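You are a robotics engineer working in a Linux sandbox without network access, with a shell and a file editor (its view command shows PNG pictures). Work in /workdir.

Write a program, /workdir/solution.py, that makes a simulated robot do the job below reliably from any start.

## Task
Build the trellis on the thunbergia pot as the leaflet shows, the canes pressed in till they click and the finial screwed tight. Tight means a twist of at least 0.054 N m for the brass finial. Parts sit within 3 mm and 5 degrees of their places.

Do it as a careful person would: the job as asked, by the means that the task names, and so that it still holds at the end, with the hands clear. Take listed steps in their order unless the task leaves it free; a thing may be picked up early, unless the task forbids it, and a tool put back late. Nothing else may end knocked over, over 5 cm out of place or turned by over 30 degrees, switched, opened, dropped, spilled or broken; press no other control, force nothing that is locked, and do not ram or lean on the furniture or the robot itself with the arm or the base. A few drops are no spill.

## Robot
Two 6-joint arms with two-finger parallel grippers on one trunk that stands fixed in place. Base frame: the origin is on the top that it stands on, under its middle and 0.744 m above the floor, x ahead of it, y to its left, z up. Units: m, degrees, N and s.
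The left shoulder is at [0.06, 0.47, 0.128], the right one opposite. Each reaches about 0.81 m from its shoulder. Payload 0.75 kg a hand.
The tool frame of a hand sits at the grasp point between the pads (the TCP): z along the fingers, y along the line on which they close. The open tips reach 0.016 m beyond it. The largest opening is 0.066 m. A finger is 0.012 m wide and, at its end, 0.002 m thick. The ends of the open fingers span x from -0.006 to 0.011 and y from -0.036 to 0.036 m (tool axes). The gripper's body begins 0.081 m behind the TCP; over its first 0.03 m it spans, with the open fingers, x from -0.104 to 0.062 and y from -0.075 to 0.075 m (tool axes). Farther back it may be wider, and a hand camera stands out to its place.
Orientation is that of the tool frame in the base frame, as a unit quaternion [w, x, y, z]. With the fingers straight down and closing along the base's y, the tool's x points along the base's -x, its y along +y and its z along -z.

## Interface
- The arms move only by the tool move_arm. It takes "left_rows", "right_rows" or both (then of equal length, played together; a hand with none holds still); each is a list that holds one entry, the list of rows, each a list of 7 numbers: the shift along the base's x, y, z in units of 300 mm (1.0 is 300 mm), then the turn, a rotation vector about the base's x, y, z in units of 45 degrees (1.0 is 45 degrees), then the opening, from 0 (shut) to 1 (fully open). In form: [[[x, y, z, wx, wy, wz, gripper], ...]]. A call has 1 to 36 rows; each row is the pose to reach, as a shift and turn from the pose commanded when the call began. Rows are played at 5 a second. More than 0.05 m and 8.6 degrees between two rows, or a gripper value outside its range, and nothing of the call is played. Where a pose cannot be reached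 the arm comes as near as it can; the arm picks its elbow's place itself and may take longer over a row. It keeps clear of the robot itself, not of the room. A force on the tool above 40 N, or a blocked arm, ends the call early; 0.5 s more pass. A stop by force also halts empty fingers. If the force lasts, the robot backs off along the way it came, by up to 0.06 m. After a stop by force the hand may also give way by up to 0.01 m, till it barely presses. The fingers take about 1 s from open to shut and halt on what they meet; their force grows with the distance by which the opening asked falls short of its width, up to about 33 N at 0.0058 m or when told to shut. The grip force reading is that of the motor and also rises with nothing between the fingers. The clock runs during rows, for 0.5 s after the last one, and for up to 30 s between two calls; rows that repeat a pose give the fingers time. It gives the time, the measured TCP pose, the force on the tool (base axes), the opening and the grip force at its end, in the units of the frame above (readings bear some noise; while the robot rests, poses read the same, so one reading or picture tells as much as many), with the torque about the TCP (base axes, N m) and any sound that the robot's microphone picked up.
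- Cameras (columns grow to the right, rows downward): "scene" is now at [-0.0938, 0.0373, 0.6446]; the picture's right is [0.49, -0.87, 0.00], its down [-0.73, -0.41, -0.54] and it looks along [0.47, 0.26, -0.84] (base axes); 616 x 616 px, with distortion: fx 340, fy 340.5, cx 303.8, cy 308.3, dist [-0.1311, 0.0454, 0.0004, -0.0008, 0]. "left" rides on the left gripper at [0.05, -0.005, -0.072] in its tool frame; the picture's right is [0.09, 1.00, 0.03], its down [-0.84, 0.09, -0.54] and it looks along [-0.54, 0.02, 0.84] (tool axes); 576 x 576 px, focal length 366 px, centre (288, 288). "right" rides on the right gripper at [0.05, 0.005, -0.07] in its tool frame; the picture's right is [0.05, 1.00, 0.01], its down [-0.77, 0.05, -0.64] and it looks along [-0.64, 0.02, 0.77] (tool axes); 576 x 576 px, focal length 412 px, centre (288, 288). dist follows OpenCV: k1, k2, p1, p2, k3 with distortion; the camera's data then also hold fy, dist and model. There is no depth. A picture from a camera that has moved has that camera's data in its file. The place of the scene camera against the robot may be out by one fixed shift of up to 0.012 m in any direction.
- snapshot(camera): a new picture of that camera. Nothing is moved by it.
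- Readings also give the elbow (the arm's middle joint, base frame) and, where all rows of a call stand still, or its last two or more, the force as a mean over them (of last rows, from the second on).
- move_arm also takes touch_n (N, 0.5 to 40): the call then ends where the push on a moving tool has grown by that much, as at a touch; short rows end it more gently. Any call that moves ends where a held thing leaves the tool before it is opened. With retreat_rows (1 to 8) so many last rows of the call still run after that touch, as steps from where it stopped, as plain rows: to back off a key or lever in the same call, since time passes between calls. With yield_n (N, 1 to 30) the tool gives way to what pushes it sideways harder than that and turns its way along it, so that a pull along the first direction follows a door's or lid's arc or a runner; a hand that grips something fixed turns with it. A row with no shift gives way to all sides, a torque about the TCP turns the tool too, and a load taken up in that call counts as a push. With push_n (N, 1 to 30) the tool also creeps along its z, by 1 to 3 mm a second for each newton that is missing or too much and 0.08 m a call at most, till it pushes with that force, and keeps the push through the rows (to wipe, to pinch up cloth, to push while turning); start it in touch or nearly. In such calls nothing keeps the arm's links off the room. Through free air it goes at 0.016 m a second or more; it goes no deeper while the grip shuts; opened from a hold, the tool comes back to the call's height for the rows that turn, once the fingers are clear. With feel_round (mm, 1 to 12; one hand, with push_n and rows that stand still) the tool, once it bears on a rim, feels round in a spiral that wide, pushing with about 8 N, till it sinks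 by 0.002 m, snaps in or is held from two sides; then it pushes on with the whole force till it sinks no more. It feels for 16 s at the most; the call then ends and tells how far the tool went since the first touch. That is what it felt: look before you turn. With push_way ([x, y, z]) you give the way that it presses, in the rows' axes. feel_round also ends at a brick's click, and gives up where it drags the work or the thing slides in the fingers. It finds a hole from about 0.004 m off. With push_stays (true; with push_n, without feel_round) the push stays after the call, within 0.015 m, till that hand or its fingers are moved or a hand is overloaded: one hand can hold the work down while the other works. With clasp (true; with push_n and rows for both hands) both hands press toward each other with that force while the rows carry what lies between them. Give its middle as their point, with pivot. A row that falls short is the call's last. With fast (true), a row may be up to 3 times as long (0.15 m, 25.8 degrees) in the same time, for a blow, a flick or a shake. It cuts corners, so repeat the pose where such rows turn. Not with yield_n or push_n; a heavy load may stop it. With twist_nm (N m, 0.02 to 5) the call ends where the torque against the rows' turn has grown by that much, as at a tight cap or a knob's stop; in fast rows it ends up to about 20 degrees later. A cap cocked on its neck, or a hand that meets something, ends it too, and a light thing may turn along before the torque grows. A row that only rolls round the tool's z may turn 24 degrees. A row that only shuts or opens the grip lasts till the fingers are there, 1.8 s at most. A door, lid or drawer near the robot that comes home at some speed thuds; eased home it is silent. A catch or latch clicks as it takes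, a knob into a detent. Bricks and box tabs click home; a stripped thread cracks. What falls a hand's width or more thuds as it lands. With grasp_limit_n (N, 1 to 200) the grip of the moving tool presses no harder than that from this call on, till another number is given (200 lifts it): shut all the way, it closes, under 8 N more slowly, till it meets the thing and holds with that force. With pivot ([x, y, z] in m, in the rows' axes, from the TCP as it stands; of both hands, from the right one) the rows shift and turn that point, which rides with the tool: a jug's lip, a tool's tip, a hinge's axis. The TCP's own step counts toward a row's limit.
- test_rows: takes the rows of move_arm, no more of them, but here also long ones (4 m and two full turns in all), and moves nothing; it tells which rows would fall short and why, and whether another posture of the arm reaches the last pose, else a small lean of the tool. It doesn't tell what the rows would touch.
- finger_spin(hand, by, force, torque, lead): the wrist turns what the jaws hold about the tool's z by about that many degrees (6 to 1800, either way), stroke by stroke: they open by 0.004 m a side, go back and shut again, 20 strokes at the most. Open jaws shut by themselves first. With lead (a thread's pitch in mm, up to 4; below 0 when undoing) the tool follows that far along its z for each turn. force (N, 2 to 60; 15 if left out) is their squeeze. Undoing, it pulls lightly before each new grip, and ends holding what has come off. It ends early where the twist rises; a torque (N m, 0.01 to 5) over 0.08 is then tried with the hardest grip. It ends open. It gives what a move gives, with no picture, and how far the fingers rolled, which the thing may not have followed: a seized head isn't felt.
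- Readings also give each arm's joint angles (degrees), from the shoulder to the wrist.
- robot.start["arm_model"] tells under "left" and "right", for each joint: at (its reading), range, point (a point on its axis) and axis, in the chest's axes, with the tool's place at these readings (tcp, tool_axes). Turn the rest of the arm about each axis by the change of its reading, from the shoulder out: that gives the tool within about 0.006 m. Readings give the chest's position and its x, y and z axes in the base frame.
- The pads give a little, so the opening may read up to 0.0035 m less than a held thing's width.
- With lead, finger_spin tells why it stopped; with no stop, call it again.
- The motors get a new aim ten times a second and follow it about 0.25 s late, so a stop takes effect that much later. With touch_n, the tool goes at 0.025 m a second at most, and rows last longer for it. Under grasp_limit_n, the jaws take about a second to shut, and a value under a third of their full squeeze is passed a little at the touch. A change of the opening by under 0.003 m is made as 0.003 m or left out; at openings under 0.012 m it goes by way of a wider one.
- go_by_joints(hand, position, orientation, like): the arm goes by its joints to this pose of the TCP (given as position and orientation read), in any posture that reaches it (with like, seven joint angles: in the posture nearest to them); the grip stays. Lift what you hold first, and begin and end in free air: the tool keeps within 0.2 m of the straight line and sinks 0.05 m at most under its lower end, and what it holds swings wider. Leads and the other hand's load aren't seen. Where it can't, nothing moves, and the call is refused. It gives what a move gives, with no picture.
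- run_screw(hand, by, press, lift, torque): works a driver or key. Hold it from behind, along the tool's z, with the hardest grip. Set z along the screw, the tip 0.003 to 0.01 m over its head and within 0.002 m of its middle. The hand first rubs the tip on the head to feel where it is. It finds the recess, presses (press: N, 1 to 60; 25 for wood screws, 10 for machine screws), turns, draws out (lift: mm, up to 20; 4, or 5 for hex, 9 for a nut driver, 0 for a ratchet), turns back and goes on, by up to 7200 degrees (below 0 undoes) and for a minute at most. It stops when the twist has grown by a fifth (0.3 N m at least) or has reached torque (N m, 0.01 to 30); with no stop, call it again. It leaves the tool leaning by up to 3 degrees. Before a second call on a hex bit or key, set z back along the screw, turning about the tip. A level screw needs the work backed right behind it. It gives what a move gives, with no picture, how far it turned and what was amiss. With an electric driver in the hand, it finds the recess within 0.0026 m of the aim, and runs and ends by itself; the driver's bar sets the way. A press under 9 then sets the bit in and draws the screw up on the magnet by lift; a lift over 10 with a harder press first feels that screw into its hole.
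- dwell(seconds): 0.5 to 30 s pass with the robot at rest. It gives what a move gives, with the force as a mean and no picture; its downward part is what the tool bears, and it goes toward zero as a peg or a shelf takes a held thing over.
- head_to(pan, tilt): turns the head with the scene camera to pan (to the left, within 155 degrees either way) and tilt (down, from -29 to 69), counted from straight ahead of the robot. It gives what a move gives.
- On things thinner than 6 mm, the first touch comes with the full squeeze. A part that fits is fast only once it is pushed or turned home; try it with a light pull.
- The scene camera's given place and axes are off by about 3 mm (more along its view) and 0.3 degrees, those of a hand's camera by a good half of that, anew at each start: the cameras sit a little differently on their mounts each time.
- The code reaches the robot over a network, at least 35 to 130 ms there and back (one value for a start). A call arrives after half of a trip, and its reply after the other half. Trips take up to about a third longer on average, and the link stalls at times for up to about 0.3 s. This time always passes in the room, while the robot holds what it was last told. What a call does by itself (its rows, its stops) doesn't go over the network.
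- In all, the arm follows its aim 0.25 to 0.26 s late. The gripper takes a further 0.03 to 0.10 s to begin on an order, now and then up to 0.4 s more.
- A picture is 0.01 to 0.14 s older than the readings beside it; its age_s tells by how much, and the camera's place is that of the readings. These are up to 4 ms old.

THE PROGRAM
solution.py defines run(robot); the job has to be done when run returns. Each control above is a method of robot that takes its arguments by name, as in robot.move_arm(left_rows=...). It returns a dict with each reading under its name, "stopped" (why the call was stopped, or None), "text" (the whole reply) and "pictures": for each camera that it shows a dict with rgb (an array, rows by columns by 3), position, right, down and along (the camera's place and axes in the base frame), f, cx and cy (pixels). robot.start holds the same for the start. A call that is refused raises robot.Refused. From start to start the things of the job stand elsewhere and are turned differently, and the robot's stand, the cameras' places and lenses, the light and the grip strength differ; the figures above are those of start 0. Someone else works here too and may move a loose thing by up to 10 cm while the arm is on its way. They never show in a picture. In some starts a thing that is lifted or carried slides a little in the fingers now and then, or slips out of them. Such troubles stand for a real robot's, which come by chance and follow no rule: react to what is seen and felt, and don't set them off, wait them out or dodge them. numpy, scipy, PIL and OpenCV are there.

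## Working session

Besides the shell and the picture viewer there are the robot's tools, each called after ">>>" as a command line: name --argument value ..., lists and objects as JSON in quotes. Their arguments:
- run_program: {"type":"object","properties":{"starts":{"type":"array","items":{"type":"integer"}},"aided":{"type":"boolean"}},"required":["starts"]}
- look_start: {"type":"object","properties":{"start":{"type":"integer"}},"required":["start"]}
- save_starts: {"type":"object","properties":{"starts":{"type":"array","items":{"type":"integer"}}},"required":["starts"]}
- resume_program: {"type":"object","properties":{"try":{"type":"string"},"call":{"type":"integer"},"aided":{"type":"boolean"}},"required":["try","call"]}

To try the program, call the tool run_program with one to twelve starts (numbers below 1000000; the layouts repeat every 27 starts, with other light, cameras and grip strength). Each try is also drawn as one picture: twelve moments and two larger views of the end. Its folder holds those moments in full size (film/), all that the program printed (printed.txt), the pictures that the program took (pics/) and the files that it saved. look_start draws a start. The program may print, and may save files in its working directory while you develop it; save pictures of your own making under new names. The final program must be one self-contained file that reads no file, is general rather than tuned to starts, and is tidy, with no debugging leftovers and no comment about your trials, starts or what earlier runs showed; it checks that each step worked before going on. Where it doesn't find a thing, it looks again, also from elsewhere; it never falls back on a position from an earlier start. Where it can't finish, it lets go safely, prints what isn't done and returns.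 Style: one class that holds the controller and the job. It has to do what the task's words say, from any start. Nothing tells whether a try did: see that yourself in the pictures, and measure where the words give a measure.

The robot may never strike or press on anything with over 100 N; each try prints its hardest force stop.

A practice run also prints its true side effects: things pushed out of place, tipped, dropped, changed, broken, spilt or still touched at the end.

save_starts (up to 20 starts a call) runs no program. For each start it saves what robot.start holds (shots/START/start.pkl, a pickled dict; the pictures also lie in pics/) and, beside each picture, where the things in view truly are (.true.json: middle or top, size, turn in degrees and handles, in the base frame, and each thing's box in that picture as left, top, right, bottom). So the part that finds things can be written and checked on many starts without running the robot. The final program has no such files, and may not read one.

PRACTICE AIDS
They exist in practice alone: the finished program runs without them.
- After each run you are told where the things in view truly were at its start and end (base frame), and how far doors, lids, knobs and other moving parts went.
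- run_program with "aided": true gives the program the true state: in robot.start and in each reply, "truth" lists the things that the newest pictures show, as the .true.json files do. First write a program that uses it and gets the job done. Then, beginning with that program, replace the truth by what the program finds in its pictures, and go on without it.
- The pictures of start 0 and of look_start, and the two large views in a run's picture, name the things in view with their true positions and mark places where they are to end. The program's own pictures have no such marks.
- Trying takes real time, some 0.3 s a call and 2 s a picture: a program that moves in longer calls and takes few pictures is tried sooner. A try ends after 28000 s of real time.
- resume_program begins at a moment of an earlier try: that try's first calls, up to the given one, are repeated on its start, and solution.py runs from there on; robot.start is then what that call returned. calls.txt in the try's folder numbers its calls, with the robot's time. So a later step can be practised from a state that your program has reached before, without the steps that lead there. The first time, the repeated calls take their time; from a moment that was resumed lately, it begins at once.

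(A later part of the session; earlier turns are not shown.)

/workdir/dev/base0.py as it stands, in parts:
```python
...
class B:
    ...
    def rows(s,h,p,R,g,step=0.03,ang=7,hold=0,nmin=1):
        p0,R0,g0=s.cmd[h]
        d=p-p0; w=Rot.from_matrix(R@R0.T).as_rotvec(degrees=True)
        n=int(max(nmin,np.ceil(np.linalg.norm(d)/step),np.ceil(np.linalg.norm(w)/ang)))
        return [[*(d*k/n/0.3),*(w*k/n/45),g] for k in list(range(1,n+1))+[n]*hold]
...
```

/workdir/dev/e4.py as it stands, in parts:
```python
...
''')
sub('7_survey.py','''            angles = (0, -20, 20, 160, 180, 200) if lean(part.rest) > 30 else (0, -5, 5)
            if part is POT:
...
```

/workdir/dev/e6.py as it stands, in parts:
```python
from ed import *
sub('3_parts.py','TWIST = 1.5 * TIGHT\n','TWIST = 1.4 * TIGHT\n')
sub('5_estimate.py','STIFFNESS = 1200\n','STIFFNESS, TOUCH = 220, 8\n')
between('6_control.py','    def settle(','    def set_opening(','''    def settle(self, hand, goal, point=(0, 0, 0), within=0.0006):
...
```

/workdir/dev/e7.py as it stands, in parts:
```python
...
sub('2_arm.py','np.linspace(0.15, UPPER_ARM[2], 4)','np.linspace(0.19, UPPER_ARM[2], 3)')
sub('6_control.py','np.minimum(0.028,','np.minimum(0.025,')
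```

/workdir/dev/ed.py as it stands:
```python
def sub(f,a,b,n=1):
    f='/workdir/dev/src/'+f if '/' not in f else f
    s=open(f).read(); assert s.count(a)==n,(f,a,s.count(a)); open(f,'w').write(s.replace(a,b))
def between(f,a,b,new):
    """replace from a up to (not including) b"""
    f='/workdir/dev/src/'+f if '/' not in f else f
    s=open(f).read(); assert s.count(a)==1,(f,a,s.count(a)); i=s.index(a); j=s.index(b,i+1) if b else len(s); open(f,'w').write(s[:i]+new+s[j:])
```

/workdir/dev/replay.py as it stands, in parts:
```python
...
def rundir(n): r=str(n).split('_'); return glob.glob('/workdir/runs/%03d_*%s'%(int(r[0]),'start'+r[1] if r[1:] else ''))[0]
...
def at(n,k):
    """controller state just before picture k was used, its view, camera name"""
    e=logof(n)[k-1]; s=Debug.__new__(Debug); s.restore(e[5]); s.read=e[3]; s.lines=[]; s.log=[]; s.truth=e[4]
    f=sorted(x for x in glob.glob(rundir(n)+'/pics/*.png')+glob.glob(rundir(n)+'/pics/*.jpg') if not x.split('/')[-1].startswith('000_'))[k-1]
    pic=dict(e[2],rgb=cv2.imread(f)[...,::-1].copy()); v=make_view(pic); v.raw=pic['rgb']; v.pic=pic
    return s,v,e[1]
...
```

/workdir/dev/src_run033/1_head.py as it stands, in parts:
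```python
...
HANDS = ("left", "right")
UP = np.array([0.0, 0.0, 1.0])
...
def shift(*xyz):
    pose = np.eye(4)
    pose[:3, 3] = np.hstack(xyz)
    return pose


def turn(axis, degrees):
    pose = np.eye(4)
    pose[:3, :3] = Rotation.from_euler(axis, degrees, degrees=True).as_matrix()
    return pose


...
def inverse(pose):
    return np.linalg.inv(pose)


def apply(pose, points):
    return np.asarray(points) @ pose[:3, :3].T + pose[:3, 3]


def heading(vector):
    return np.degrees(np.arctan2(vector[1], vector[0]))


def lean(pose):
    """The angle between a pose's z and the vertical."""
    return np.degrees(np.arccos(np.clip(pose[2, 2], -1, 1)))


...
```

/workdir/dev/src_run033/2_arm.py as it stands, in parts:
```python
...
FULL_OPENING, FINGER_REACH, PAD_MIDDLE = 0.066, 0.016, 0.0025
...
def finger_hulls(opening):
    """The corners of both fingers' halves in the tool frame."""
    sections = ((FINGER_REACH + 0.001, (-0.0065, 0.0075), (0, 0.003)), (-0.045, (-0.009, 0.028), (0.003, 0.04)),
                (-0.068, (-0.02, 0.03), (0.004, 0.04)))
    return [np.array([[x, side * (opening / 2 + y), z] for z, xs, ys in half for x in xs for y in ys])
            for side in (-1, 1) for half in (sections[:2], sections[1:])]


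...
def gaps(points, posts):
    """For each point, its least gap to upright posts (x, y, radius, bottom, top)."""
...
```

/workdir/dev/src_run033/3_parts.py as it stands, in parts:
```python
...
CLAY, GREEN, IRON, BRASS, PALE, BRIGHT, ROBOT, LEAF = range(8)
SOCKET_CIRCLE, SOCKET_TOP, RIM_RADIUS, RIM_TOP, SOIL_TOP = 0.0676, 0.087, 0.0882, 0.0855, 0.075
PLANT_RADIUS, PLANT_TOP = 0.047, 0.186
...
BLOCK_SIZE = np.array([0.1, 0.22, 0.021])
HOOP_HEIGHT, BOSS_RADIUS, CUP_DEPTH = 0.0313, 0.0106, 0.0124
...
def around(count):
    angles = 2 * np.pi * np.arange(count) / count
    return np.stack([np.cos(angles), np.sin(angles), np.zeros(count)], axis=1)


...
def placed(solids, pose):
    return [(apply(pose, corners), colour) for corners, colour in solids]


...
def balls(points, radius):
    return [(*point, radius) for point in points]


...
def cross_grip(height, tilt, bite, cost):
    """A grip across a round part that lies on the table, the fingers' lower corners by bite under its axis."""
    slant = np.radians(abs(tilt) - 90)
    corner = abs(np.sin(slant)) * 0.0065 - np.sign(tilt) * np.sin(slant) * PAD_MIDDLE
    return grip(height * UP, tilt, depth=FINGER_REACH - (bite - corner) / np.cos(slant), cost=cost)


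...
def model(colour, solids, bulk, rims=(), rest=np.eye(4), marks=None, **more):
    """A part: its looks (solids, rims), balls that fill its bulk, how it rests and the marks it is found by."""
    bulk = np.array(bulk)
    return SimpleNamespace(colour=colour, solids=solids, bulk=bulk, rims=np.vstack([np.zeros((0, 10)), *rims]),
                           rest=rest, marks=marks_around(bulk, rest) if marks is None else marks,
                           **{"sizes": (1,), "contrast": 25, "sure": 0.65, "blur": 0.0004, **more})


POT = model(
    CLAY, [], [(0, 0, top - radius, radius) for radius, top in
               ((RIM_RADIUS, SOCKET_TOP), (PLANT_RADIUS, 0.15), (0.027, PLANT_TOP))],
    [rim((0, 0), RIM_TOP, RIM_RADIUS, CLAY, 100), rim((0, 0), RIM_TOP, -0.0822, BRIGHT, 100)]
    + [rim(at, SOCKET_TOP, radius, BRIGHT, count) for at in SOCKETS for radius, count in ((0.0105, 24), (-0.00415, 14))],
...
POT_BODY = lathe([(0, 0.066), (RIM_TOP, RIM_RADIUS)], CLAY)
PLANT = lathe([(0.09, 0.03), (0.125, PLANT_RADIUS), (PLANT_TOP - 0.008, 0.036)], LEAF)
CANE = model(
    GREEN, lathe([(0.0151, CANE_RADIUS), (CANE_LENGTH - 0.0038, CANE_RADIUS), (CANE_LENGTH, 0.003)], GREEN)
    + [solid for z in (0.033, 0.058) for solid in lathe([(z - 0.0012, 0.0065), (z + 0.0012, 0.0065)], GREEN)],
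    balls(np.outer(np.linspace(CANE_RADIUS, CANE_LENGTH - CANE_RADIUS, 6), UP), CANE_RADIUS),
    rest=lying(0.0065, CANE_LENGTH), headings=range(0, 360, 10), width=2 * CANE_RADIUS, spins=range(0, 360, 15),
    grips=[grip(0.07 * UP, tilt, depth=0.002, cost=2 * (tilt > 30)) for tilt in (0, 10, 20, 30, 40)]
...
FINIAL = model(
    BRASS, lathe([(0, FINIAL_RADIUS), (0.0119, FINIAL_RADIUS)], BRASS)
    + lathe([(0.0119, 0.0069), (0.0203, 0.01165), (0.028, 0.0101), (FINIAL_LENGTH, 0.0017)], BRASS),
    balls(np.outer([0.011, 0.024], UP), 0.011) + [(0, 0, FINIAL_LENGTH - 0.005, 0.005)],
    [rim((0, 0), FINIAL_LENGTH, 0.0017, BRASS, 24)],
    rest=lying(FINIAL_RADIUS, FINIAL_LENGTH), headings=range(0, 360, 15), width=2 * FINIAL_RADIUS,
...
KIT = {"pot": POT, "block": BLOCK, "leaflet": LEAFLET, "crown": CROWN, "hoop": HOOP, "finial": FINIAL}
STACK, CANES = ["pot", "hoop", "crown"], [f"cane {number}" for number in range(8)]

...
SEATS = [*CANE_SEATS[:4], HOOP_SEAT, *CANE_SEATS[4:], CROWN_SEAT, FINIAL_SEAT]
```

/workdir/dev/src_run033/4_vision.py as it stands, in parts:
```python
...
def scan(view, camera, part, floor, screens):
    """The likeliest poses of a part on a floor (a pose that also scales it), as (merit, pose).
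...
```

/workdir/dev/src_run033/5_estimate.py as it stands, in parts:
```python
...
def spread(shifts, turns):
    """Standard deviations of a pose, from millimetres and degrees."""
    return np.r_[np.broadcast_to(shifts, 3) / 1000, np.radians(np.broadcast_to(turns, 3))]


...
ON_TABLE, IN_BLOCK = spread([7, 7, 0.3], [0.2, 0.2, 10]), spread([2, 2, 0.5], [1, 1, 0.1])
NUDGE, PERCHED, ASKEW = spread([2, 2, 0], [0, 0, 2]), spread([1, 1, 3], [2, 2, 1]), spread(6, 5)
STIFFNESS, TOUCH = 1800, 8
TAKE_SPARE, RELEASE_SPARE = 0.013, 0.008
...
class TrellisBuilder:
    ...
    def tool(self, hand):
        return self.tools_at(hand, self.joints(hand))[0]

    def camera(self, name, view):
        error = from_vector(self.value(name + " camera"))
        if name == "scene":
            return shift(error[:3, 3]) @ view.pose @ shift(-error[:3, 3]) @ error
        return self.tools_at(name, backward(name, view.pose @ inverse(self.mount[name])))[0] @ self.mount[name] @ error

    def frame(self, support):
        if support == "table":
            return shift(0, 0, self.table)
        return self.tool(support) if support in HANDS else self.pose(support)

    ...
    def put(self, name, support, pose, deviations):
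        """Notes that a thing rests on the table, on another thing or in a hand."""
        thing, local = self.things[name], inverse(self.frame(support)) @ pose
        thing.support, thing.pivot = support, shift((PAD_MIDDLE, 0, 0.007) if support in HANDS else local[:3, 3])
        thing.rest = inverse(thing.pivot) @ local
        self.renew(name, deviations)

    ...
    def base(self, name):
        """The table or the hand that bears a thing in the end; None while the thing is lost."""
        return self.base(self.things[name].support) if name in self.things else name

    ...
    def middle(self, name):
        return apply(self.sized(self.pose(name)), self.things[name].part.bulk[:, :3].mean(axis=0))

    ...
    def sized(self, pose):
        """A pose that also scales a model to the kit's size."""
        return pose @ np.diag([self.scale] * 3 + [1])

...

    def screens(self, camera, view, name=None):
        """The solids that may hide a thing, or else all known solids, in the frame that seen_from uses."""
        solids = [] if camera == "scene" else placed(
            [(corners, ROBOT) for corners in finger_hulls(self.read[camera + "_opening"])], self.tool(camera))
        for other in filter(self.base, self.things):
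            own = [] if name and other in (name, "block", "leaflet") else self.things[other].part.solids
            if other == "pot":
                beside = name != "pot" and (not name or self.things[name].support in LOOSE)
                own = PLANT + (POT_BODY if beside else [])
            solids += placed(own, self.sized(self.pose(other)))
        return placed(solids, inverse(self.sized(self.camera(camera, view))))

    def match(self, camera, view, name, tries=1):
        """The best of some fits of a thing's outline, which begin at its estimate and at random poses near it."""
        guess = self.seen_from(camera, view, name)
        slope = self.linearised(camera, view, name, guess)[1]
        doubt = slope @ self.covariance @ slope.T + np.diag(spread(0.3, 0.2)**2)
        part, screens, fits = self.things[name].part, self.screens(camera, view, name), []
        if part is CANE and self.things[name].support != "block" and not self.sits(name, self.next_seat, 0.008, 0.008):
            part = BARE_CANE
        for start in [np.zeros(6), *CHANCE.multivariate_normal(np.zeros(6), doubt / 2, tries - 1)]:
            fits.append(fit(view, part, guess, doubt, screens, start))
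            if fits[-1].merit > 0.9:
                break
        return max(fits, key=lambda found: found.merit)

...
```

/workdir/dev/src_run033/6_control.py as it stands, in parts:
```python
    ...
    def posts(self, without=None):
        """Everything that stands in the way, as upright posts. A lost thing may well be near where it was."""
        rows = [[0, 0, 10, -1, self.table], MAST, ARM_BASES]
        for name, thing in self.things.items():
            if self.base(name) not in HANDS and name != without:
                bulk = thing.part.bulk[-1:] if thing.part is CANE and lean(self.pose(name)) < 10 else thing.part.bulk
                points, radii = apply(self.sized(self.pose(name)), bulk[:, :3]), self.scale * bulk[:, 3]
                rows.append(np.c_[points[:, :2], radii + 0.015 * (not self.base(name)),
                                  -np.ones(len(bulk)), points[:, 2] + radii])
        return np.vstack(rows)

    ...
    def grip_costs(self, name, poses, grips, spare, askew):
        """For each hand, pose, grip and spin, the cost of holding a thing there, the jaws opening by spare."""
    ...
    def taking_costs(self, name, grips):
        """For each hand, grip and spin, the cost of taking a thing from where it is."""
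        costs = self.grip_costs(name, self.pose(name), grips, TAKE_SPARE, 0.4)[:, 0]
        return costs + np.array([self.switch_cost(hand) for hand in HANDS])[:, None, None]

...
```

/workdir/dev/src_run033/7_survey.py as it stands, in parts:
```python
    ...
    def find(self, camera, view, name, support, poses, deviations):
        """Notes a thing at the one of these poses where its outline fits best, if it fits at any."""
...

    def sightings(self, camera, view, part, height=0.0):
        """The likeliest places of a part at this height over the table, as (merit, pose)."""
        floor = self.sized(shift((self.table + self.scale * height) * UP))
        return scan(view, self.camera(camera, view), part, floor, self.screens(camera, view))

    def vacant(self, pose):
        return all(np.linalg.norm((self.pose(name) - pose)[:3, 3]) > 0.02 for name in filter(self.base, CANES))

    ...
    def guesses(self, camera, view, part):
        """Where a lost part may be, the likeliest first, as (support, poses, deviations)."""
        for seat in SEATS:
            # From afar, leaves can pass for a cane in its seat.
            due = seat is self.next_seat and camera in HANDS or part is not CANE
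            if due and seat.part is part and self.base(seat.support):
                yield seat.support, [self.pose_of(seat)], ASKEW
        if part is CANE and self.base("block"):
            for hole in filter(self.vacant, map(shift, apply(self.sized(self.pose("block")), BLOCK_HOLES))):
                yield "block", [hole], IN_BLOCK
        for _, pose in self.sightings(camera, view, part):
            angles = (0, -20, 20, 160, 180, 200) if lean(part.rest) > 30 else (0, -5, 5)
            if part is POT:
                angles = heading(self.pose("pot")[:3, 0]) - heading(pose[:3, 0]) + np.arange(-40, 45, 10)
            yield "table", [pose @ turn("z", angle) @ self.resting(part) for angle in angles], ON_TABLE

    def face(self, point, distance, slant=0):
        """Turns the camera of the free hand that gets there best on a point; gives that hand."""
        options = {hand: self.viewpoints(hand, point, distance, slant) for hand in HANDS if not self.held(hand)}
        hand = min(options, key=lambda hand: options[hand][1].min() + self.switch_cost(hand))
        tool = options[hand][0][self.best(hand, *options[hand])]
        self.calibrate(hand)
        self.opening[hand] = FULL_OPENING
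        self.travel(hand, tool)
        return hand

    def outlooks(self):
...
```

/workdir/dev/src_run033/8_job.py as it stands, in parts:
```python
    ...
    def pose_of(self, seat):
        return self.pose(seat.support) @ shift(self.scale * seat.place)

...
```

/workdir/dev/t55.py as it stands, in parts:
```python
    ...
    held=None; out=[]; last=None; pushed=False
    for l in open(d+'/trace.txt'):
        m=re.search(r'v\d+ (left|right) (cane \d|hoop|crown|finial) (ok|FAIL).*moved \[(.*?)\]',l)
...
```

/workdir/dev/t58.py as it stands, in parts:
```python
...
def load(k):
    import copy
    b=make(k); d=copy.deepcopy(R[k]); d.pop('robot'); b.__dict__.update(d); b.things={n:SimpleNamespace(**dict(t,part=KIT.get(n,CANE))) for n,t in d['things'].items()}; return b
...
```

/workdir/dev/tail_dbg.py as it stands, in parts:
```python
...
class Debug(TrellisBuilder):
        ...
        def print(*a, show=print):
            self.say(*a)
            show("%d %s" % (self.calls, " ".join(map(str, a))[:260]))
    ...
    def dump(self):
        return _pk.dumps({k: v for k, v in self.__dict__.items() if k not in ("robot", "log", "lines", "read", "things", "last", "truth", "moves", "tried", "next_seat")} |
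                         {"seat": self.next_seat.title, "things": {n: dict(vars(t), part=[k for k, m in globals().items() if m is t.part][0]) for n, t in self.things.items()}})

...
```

View /workdir/dev/m0.png

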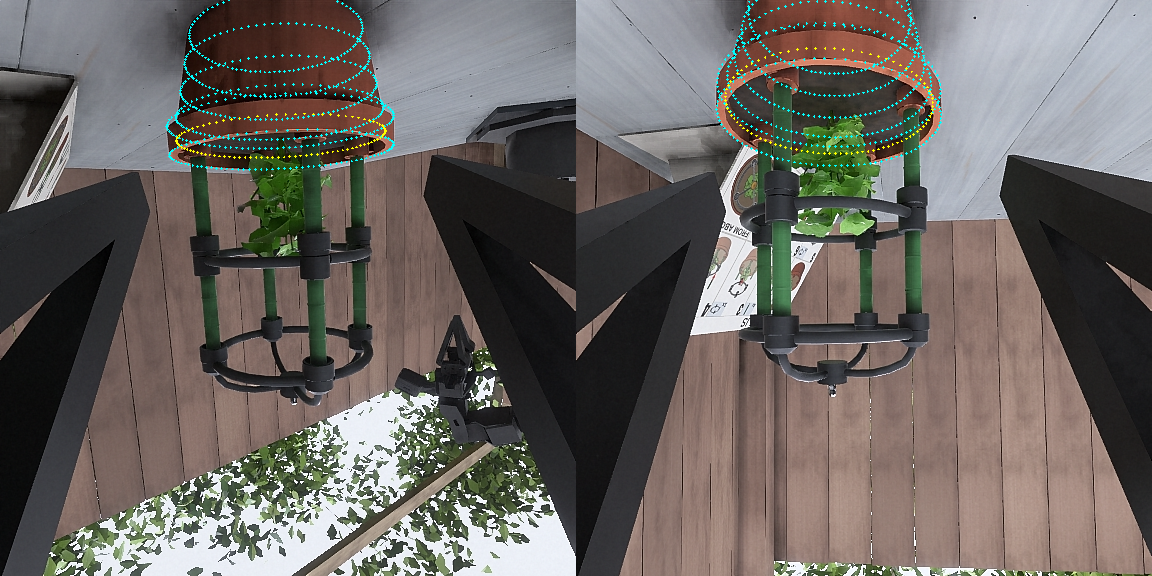

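```bash
cd /workdir/dev && cat > e8.py <<'E'
from ed import *
# ---- parts
sub('3_parts.py','0.0676, 0.087, 0.0882, 0.0855, 0.075','0.0676, 0.087, 0.0882, 0.0855, 0.071')
sub('3_parts.py','''    CLAY, [], [(0, 0, top - radius, radius) for radius, top in
               ((RIM_RADIUS, SOCKET_TOP), (PLANT_RADIUS, 0.15), (0.027, PLANT_TOP))],
''','''    CLAY, [], [(0, 0, top - radius, radius) for radius, top in POT_SLICES]
    + balls(0.084 * around(40) + (RIM_TOP - 0.005) * UP, 0.005)
    + balls(SOCKET_CIRCLE * around(4) + (SOCKET_TOP - BOSS_RADIUS) * UP, BOSS_RADIUS),
''')
sub('3_parts.py','''POT = model(
''','''POT_SLICES = ((0.07, 0.02), (0.075, 0.04), (0.08, 0.055), (RIM_RADIUS, SOIL_TOP), (0.035, 0.11), (PLANT_RADIUS, 0.13),
              (PLANT_RADIUS, 0.15), (0.027, 0.17), (0.027, PLANT_TOP))
POT = model(
''')
sub('6_control.py','''                rows.append(np.c_[points[:, :2], radii + 0.015 * (not self.base(name)),
                                  -np.ones(len(bulk)), points[:, 2] + radii])
''','''                tops, depth = points[:, 2] + radii, 0.02 if name == "pot" else 1
                rows.append(np.c_[points[:, :2], radii + 0.015 * (not self.base(name)), tops - depth, tops])
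''')
# ---- estimate
sub('5_estimate.py','''NUDGE, PERCHED''','''TUMBLED = spread([7, 7, 8], [10, 10, 10])
NUDGE, PERCHED''')
sub('5_estimate.py','''        thing.support, thing.pivot = support, shift((PAD_MIDDLE, 0, 0.007) if support in HANDS else local[:3, 3])
''','''        middle = apply(local, thing.part.bulk[:, :3].mean(axis=0) * (lean(local) > 30))
        thing.support, thing.pivot = support, shift((PAD_MIDDLE, 0, 0.007) if support in HANDS else middle)
''')
between('5_estimate.py','    def screens(','    def match(','''    def screens(self, camera, view, *without):
        """The known solids, in the frame that seen_from uses. The plant is among them even without the pot."""
        solids = [] if camera == "scene" else placed(
            [(corners, ROBOT) for corners in finger_hulls(self.read[camera + "_opening"])], self.tool(camera))
        for name in filter(self.base, self.things):
            own = [] if name in without else self.things[name].part.solids or POT_BODY
            solids += placed(own + PLANT * (name == "pot"), self.sized(self.pose(name)))
        return placed(solids, inverse(self.sized(self.camera(camera, view))))

''')
sub('5_estimate.py','''        part, screens, fits = self.things[name].part, self.screens(camera, view, name), []
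''','''        part, beneath = self.things[name].part, ["pot"] * int(self.middle(name)[2] > self.table + 0.06)
        screens, fits = self.screens(camera, view, name, "block", "leaflet", *beneath), []
''')
# ---- survey
between('7_survey.py','    def sightings(','    def vacant(','''    def sightings(self, camera, view, part, floor="table"):
        """The likeliest places of a part on the table, the block or the pot's soil, as (merit, pose)."""
        height, size = FLOORS[floor]
        level = self.sized(shift((self.table + self.scale * height) * UP))
        return [(merit, pose) for merit, pose
                in scan(view, self.camera(camera, view), part, level, self.screens(camera, view, floor))
                if (abs(inverse(self.frame(floor)) @ pose)[:2, 3] < size).all()]

''')
sub('3_parts.py','''STACK, CANES =''','''FLOORS = {"table": (0.0, np.inf), "block": (BLOCK_SIZE[2], BLOCK_SIZE[:2] / 2 + 0.02), "pot": (SOIL_TOP, RIM_RADIUS)}
STACK, CANES =''')
between('7_survey.py','''        for _, pose in self.sightings(camera, view, part):''','    def face(','''        for _, pose in self.sightings(camera, view, part):
            angles = (0, -20, 20, 160, 180, 200) if lean(part.rest) > 30 else (0, -5, 5)
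            if part is POT:
                angles = heading(self.pose("pot")[:3, 0]) - heading(pose[:3, 0]) + np.arange(-40, 45, 10)
            yield "table", self.rests(part, pose, angles), ON_TABLE
        for floor in filter(self.base, FLOORS) if lean(part.rest) > 30 else ():
            if floor != "pot" or camera in HANDS:
                for _, pose in self.sightings(camera, view, part, floor):
                    yield "table", self.rests(part, pose, range(0, 360, 30)), TUMBLED

    def rests(self, part, place, angles):
        """The poses in which a part may rest at a place: turned by these angles or, the finial, also upright."""
        rest = self.sized(np.eye(4)) @ part.rest @ inverse(self.sized(np.eye(4)))
        return [place @ turn("z", angle) @ rest for angle in angles] + [place] * (part is FINIAL)

''')
E
python3 e8.py && ./build.sh tail_dbg.py && cat > t60.py <<'E'
"""find dropped things in run 030 scene pictures"""
from replay import *
import time
res=[]
for s in (5,11,14,17,22):
    R='30_%d'%s; tr=open(rundir(R)+'/trace.txt').read().split('\n'); known={}
    for l in tr:
        if 'DROPPED' not in l: continue
        w=l.split('DROPPED ')[1].split(); name=' '.join(w[:-1]); k=int(w[-1])
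        if name in('hoop','crown'): continue
        b,v,c=at(R,k)
        for n,p in known.items():
            if not b.base(n): b.put(n,'table',p,ON_TABLE)
        if b.base(name): continue
        t0=time.process_time()
        ok=any(b.find(c,v,name,*g) for g in b.guesses(c,v,b.things[name].part))
        if ok: known[name]=b.pose(name); res.append((R,k,name,b.pose(name)))
        print(s,k,name,'%.0fs'%(time.process_time()-t0),len(b.lines),b.lines[-1][35:] if b.lines else None)
pickle.dump(res,open('drops.pkl','wb'))
E
OMP_NUM_THREADS=1 python3 t60.py
```

```text
5 8 finial 1s 2 l table ok merit 0.90 n 27 [ 442. -185.    4.] | est-truth [1.7 8.9 0.9] lean 90.0/90
5 12 cane 7 1s 2 7 table ok merit 0.81 n 44 [73.  3. -2.] | est-truth [1.6 8.2 1.5] lean 90.0/90
5 19 cane 5 1s 3 5 table ok merit 0.74 n 37 [260. -42.   0.] | est-truth [8.  1.8 3.2] lean 90.0/90
5 23 cane 3 1s 4 3 table ok merit 0.92 n 50 [ 78. 173.   0.] | est-truth [6.3 1.6 3.4] lean 90.0/90
5 27 cane 0 1s 5 0 table ok merit 0.72 n 31 [ 436. -207.    1.] | est-truth [23.8 -3.3 -6.5] lean 90.0/104
5 31 cane 2 0s 1 2 block no merit 0.14 n 5 [ 314. -182.   -1.] 
5 35 cane 6 1s 6 6 table ok merit 0.79 n 45 [ 42. -17.  -0.] | est-truth [6.5 1.2 2.7] lean 90.0/90
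5 39 cane 4 1s 7 4 table ok merit 0.85 n 40 [348. -97.  -0.] | est-truth [8.5 2.1 2.8] lean 90.0/90
5 43 cane 1 1s 8 1 table ok merit 0.86 n 31 [ 68. -12.  -0.] | est-truth [6.6 1.5 2.9] lean 90.0/90
14 9 finial 1s 2 l table ok merit 0.91 n 30 [322. -47.   6.] | est-truth [-4.9 -8.3  1.8] lean 0.0/0
14 13 cane 2 1s 2 2 table ok merit 0.91 n 43 [ 460. -516.   -0.] | est-truth [-9.9 -2.4  2. ] lean 90.0/90
14 28 cane 4 1s 4 4 table ok merit 0.89 n 43 [ 285. -415.   -2.] | est-truth [-7.8 -4.7 -0.5] lean 90.0/90
17 9 finial 2s 2 l table ok merit 0.87 n 21 [121.  56.  29.] | est-truth [-4.1 -2.2 -1.4] lean 92.0/90
17 16 cane 7 1s 2 7 table ok merit 0.92 n 36 [462. 128.   3.] | est-truth [-3.2 -3.1  1. ] lean 90.0/90
17 20 cane 6 2s 3 6 table ok merit 0.91 n 40 [185. -34.  24.] | est-truth [-2.  -3.1 -0.6] lean 93.5/90
17 24 cane 5 1s 4 5 table ok merit 0.93 n 39 [295.  37.   3.] | est-truth [-3.3 -2.7  1.2] lean 90.0/90
17 28 cane 1 1s 5 1 table ok merit 0.74 n 35 [239.  15.   3.] | est-truth [  2.9  -4.2 -10.7] lean 90.0/70
17 32 cane 4 3s 7 4 table no merit 0.38 n 19 [200.  78.  24.] 
17 36 cane 3 1s 7 3 table ok merit 0.86 n 38 [252.  70.   3.] | est-truth [-2.1 -3.8  1.4] lean 90.0/90
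17 40 cane 2 3s 9 2 table no merit 0.43 n 24 [128.  -9.  24.] 
17 44 cane 0 1s 9 0 table ok merit 0.83 n 39 [310.  58.   3.] | est-truth [-2.9 -1.7  1.3] lean 90.0/90
22 9 finial 1s 1 l crown no merit 0.00 n 0 [622. 258.  47.] 
22 13 cane 0 1s 2 0 table ok merit 0.95 n 64 [23. 95. -0.] | est-truth [-0.1 -0.9 -1.3] lean 90.0/90
22 17 cane 5 1s 3 5 table ok merit 0.95 n 54 [214. 155.  -0.] | est-truth [ 1.6 -0.9 -1.3] lean 90.0/90
22 21 cane 1 2s 4 1 table ok merit 0.89 n 56 [199.  99.  20.] | est-truth [ 1.6 -1.6 -2.4] lean 92.5/90
22 25 cane 7 1s 5 7 table ok merit 0.95 n 57 [280.  41.   0.] | est-truth [ 0.1 -1.6 -0.8] lean 90.0/90
22 29 cane 6 1s 6 6 table ok merit 0.84 n 49 [314. 102.  -0.] | est-truth [ 0.5 -2.2 -1.4] lean 90.0/90
22 33 cane 3 1s 7 3 table ok merit 0.89 n 51 [321. 223.  -1.] | est-truth [ 0.8 -1.2 -1.5] lean 90.0/90
22 37 cane 2 1s 8 2 table ok merit 0.94 n 47 [250.  17.  -1.] | est-truth [ 0.4 -2.  -1.6] lean 90.0/90
22 41 cane 4 1s 9 4 table ok merit 0.92 n 55 [184. 145.  -0.] | est-truth [ 0.1 -1.8 -1.5] lean 90.0/90
```

```bash
cd /workdir/dev && cat > t61.py <<'E'
"""graspability of dropped things"""
from replay import *
import time
def yawed(h,tilt,yaw,bite):
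    g=cross_grip(h,tilt,bite,0); g.tool=turn('x',yaw)@g.tool; return g
fam={'now':CANE.grips,'holds':[cross_grip(h,t,.003,0) for h in (.022,.044,.066,.079) for t in (40,55,70,90,110,125,140,-55,-70,-90,-110,-125)],
     'yaw':[yawed(h,t,y,.003) for h,ts in ((.022,(90,110,125,140)),(.079,(40,55,70,90))) for t in ts+tuple(-x for x in ts) for y in (-20,20)]}
for R,k,name,p in pickle.load(open('drops.pkl','rb')):
    b,v,c=at(R,k); b.put(name,'table',p,ON_TABLE); b.failed_aims=[]
    part=b.things[name].part
    gap=(gaps(apply(b.sized(p),part.bulk[:,:3]),b.posts(name)[1:])-part.bulk[:,3]).min()
    print(R,k,name,'z %.0f gap %.0f'%(1e3*(b.middle(name)[2]-b.table),gap*1e3),*['%s %.1f'%(f,b.taking_costs(name,g if part is CANE else part.grips).min()) for f,g in fam.items()])
E
OMP_NUM_THREADS=1 python3 t61.py
```

```text
30_5 8 finial z 12 gap 64 now 1.3 holds 1.3 yaw 1.3
30_5 12 cane 7 z 6 gap 1 now inf holds 1.8 yaw 2.1
30_5 19 cane 5 z 6 gap 27 now inf holds inf yaw 1.9
30_5 23 cane 3 z 6 gap 65 now 2.2 holds 1.7 yaw 1.7
30_5 27 cane 0 z 6 gap 5 now 2.1 holds 1.8 yaw 1.8
30_5 31 cane 2 z 49 gap -15 now 0.4 holds 0.4 yaw 0.4
30_5 35 cane 6 z 6 gap -5 now inf holds 1.9 yaw 1.7
30_5 39 cane 4 z 6 gap 3 now inf holds inf yaw 2.2
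30_5 43 cane 1 z 6 gap 6 now inf holds 1.8 yaw 2.1
30_14 9 finial z 23 gap 54 now 1.7 holds 1.7 yaw 1.7
30_14 13 cane 2 z 6 gap 273 now inf holds inf yaw inf
30_14 28 cane 4 z 6 gap 120 now inf holds 5.7 yaw 3.4
30_17 9 finial z 31 gap -0 now inf holds inf yaw inf
30_17 16 cane 7 z 6 gap 38 now 2.5 holds 2.1 yaw 2.1
30_17 20 cane 6 z 26 gap -3 now inf holds inf yaw inf
30_17 24 cane 5 z 6 gap 37 now 2.5 holds 2.0 yaw 1.8
30_17 28 cane 1 z 6 gap -16 now inf holds inf yaw inf
30_17 36 cane 3 z 6 gap -1 now inf holds 2.2 yaw 2.4
30_17 44 cane 0 z 6 gap 59 now 2.4 holds 2.0 yaw 1.8
30_22 13 cane 0 z 6 gap -1 now 2.3 holds 1.9 yaw 1.8
30_22 17 cane 5 z 6 gap 45 now 2.6 holds 1.8 yaw 1.8
30_22 21 cane 1 z 26 gap -2 now inf holds 1.8 yaw 1.8
30_22 25 cane 7 z 6 gap 37 now 2.9 holds 1.8 yaw 2.0
30_22 29 cane 6 z 6 gap -0 now inf holds 2.5 yaw 2.4
30_22 33 cane 3 z 6 gap 23 now inf holds 2.7 yaw 1.7
30_22 37 cane 2 z 6 gap 4 now inf holds 1.9 yaw 2.0
30_22 41 cane 4 z 6 gap 16 now 2.6 holds 1.7 yaw 1.8
```

```bash
cd /workdir/dev && cat > t62.py <<'E'
"""finial against obstacles: which grip families reach it"""
from t58 import *
def yawed(h,tilt,yaw,bite):
    g=cross_grip(h,tilt,bite,0); g.tool=turn('x',yaw)@g.tool; return g
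yaw=[yawed(.011,t,y,.005) for t in (55,70,90,110,125,-55,-70,-90,-110,-125) for y in (-25,25)]
ends=[yawed(.02,90,y,.006) for y in (-90,90)]
def code(b):
    if np.isfinite(b.taking_costs('finial',FINIAL.grips)).any(): return '.'
    y=np.isfinite(b.taking_costs('finial',yaw)).any()
    e=np.isfinite(b.grip_costs('finial',b.pose('finial'),ends,TAKE_SPARE+.016,.4)).any()
    return 'o' if y and e else 'y' if y else 'e' if e else 'X'
for k in (0,20):
    b=load(k); m=shift(b.middle('finial')); p=b.pose('finial'); s=''
    for a in range(0,360,15):
        b.put('finial','table',m@turn('z',a)@inverse(m)@p,ON_TABLE); s+=code(b)
    print(k,s)
for k in (1,5,17,22):
  b=load(k); b.extent+=1; out=[]
  for c,r,z in ((b.pose('pot')[:3,3],.082*b.scale,0),(b.table*UP,.069,0),(b.pose('pot')[:3,3],.068*b.scale,SOIL_TOP)):
    s=''
    for a in range(0,360,20):
        b.put('finial','table',b.rests(FINIAL,shift(c)@turn('z',a)@shift(r,0,z*b.scale),[90+180*(a//20%2)])[0],ON_TABLE); s+=code(b)
    out.append(s)
  s=''
  for x,y,a in [(x,y,90) for x in(-.062,.062) for y in(-.08,0,.08)]+[(0,.122,0),(0,-.122,0)]:
        b.put('finial','table',b.rests(FINIAL,b.pose('block')@shift(x*b.scale,y*b.scale,0),[a])[0],ON_TABLE); s+=code(b)
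  print(k,'pot',out[0],'mast',out[1],'soil',out[2],'block',s)
E
OMP_NUM_THREADS=1 python3 t62.py
```

```text
0 .........oy.......ooo...
20 ...........ooyyy..yyoeeo
1 pot XXXXXXXXXXXXXXXXXX mast eeXXXeeeeeeeeeXeee soil XXXXXXXXXXXXXXXXXX block XXeXXXee
5 pot XXXXXXXXXXXXXXXXXX mast XXeeXeeeeeeeeeXeee soil XXXXXXXXXXXXXXXXXX block eeeXeeee
17 pot XXXXXXXXXXXXXXXXXX mast eXXXXeeeeeeeeeXeee soil XXXXXXXXXXXXXXXXXX block eeXXXXee
22 pot XXXXXXXXXXXXXXXXXX mast eeeeXeeeeeeeeeXeee soil XXXXXXXXXXXXXXXXXX block eXXXeeee
```

```bash
cd /workdir/dev && cat > t63.py <<'E'
"""cross-gripped canes: can they reach the seats"""
from t58 import *
T=(-40,-50,-60,-75,-90,40,50,60)
G=[cross_grip(.07,t,.003,0) for t in T]
for k in range(27):
    b=load(k); out=[]
    for n in ['crown']+CANES[:3:-1]+['hoop']+CANES[3::-1]:
        seat=[s for s in SEATS if b.done.get(s.title)==n][0]; b.put(n,'table',shift(2,2,0),np.zeros(6))
        if n in CANES:
            c=b.grip_costs(n,b.pose_of(seat),G,RELEASE_SPARE,.1).min(axis=(0,1,3))
            out.append(''.join('.' if np.isinf(x) else str(int(x)) for x in c))
    print('%2d'%k,*out[::-1])
for g in G: print((apply(inverse(shift(g.hold)@g.tool),-.04*UP)*1e3).round(),end='')
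E
OMP_NUM_THREADS=1 python3 t63.py
```

```text
 0 00011000 00000000 00000000 00000000 00000000 00000000 00000000 00000000
 1 00000000 00000000 00000000 00001000 00000000 00000000 00000000 00000000
 2 00000000 00112000 00000000 00012000 00000000 011..011 00011000 00000000
 3 01101000 00000000 00000000 00000000 00000000 00000000 00000000 00000000
 4 00000000 00000000 00000000 00000000 00000000 00000000 00000000 00000000
 5 00000000 00000000 00000000 00001000 00000000 00000000 00000000 00000000
 6 00001000 00001000 00001000 00001000 00000000 00000000 00000000 00000000
 7 00000000 00000000 00000000 00012000 00000000 00000000 00000000 00000000
 8 00011000 00000000 00000000 00001000 00000000 00000000 00000000 00000000
 9 00000000 00000000 00000000 00001000 00000000 00000000 00000000 00000000
10 00001000 00001000 00000000 00001000 00000000 011..011 00011000 00000000
11 00001000 00000000 00000000 00001000 00000000 00000000 00000000 00000000
12 00000000 00000000 00000000 00000000 00000000 00000000 00000000 00000000
13 00000000 00000000 00000000 00001000 00000000 00000000 00000000 00000000
14 00000000 00000000 00000000 00000000 00000000 00000000 00000000 00000000
15 00000000 00000000 00000000 11111111 00000000 00000000 00000000 00000000
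16 00001000 00000000 00000000 0000.000 00000000 00000000 00000000 00000000
17 00001000 00000000 00000000 00000000 00000000 00000000 00000000 00000000
18 01101001 00000000 00000000 00000000 00000000 00000000 00000000 00000000
19 00000000 00000000 00001000 00000000 00000000 00000000 00000000 00000000
20 00000000 00000000 0000.000 00001000 00000000 00000000 00000000 00000000
21 00000000 00000000 00002000 00000000 00000000 00000000 00000000 00000000
22 00000000 00000000 0000.000 00000000 00000000 00000000 00000000 00000000
23 00000000 00000000 00000000 00001000 00000000 00000000 00000000 00000000
24 100..100 00000000 00001000 00000000 00000000 00000000 00000000 00000000
25 00111000 00000000 00001000 00001000 00000000 00000000 0011.011 00000000
26 00000000 00001000 00000000 00011000 00000000 011..01. 00011000 00000000
[-68.   0. 100.][-82.   0.  86.][-93.   0.  70.][-104.    0.   42.][-108.    0.   13.][ 73.   0. 106.][87.  0. 90.][98.  0. 73.]
```

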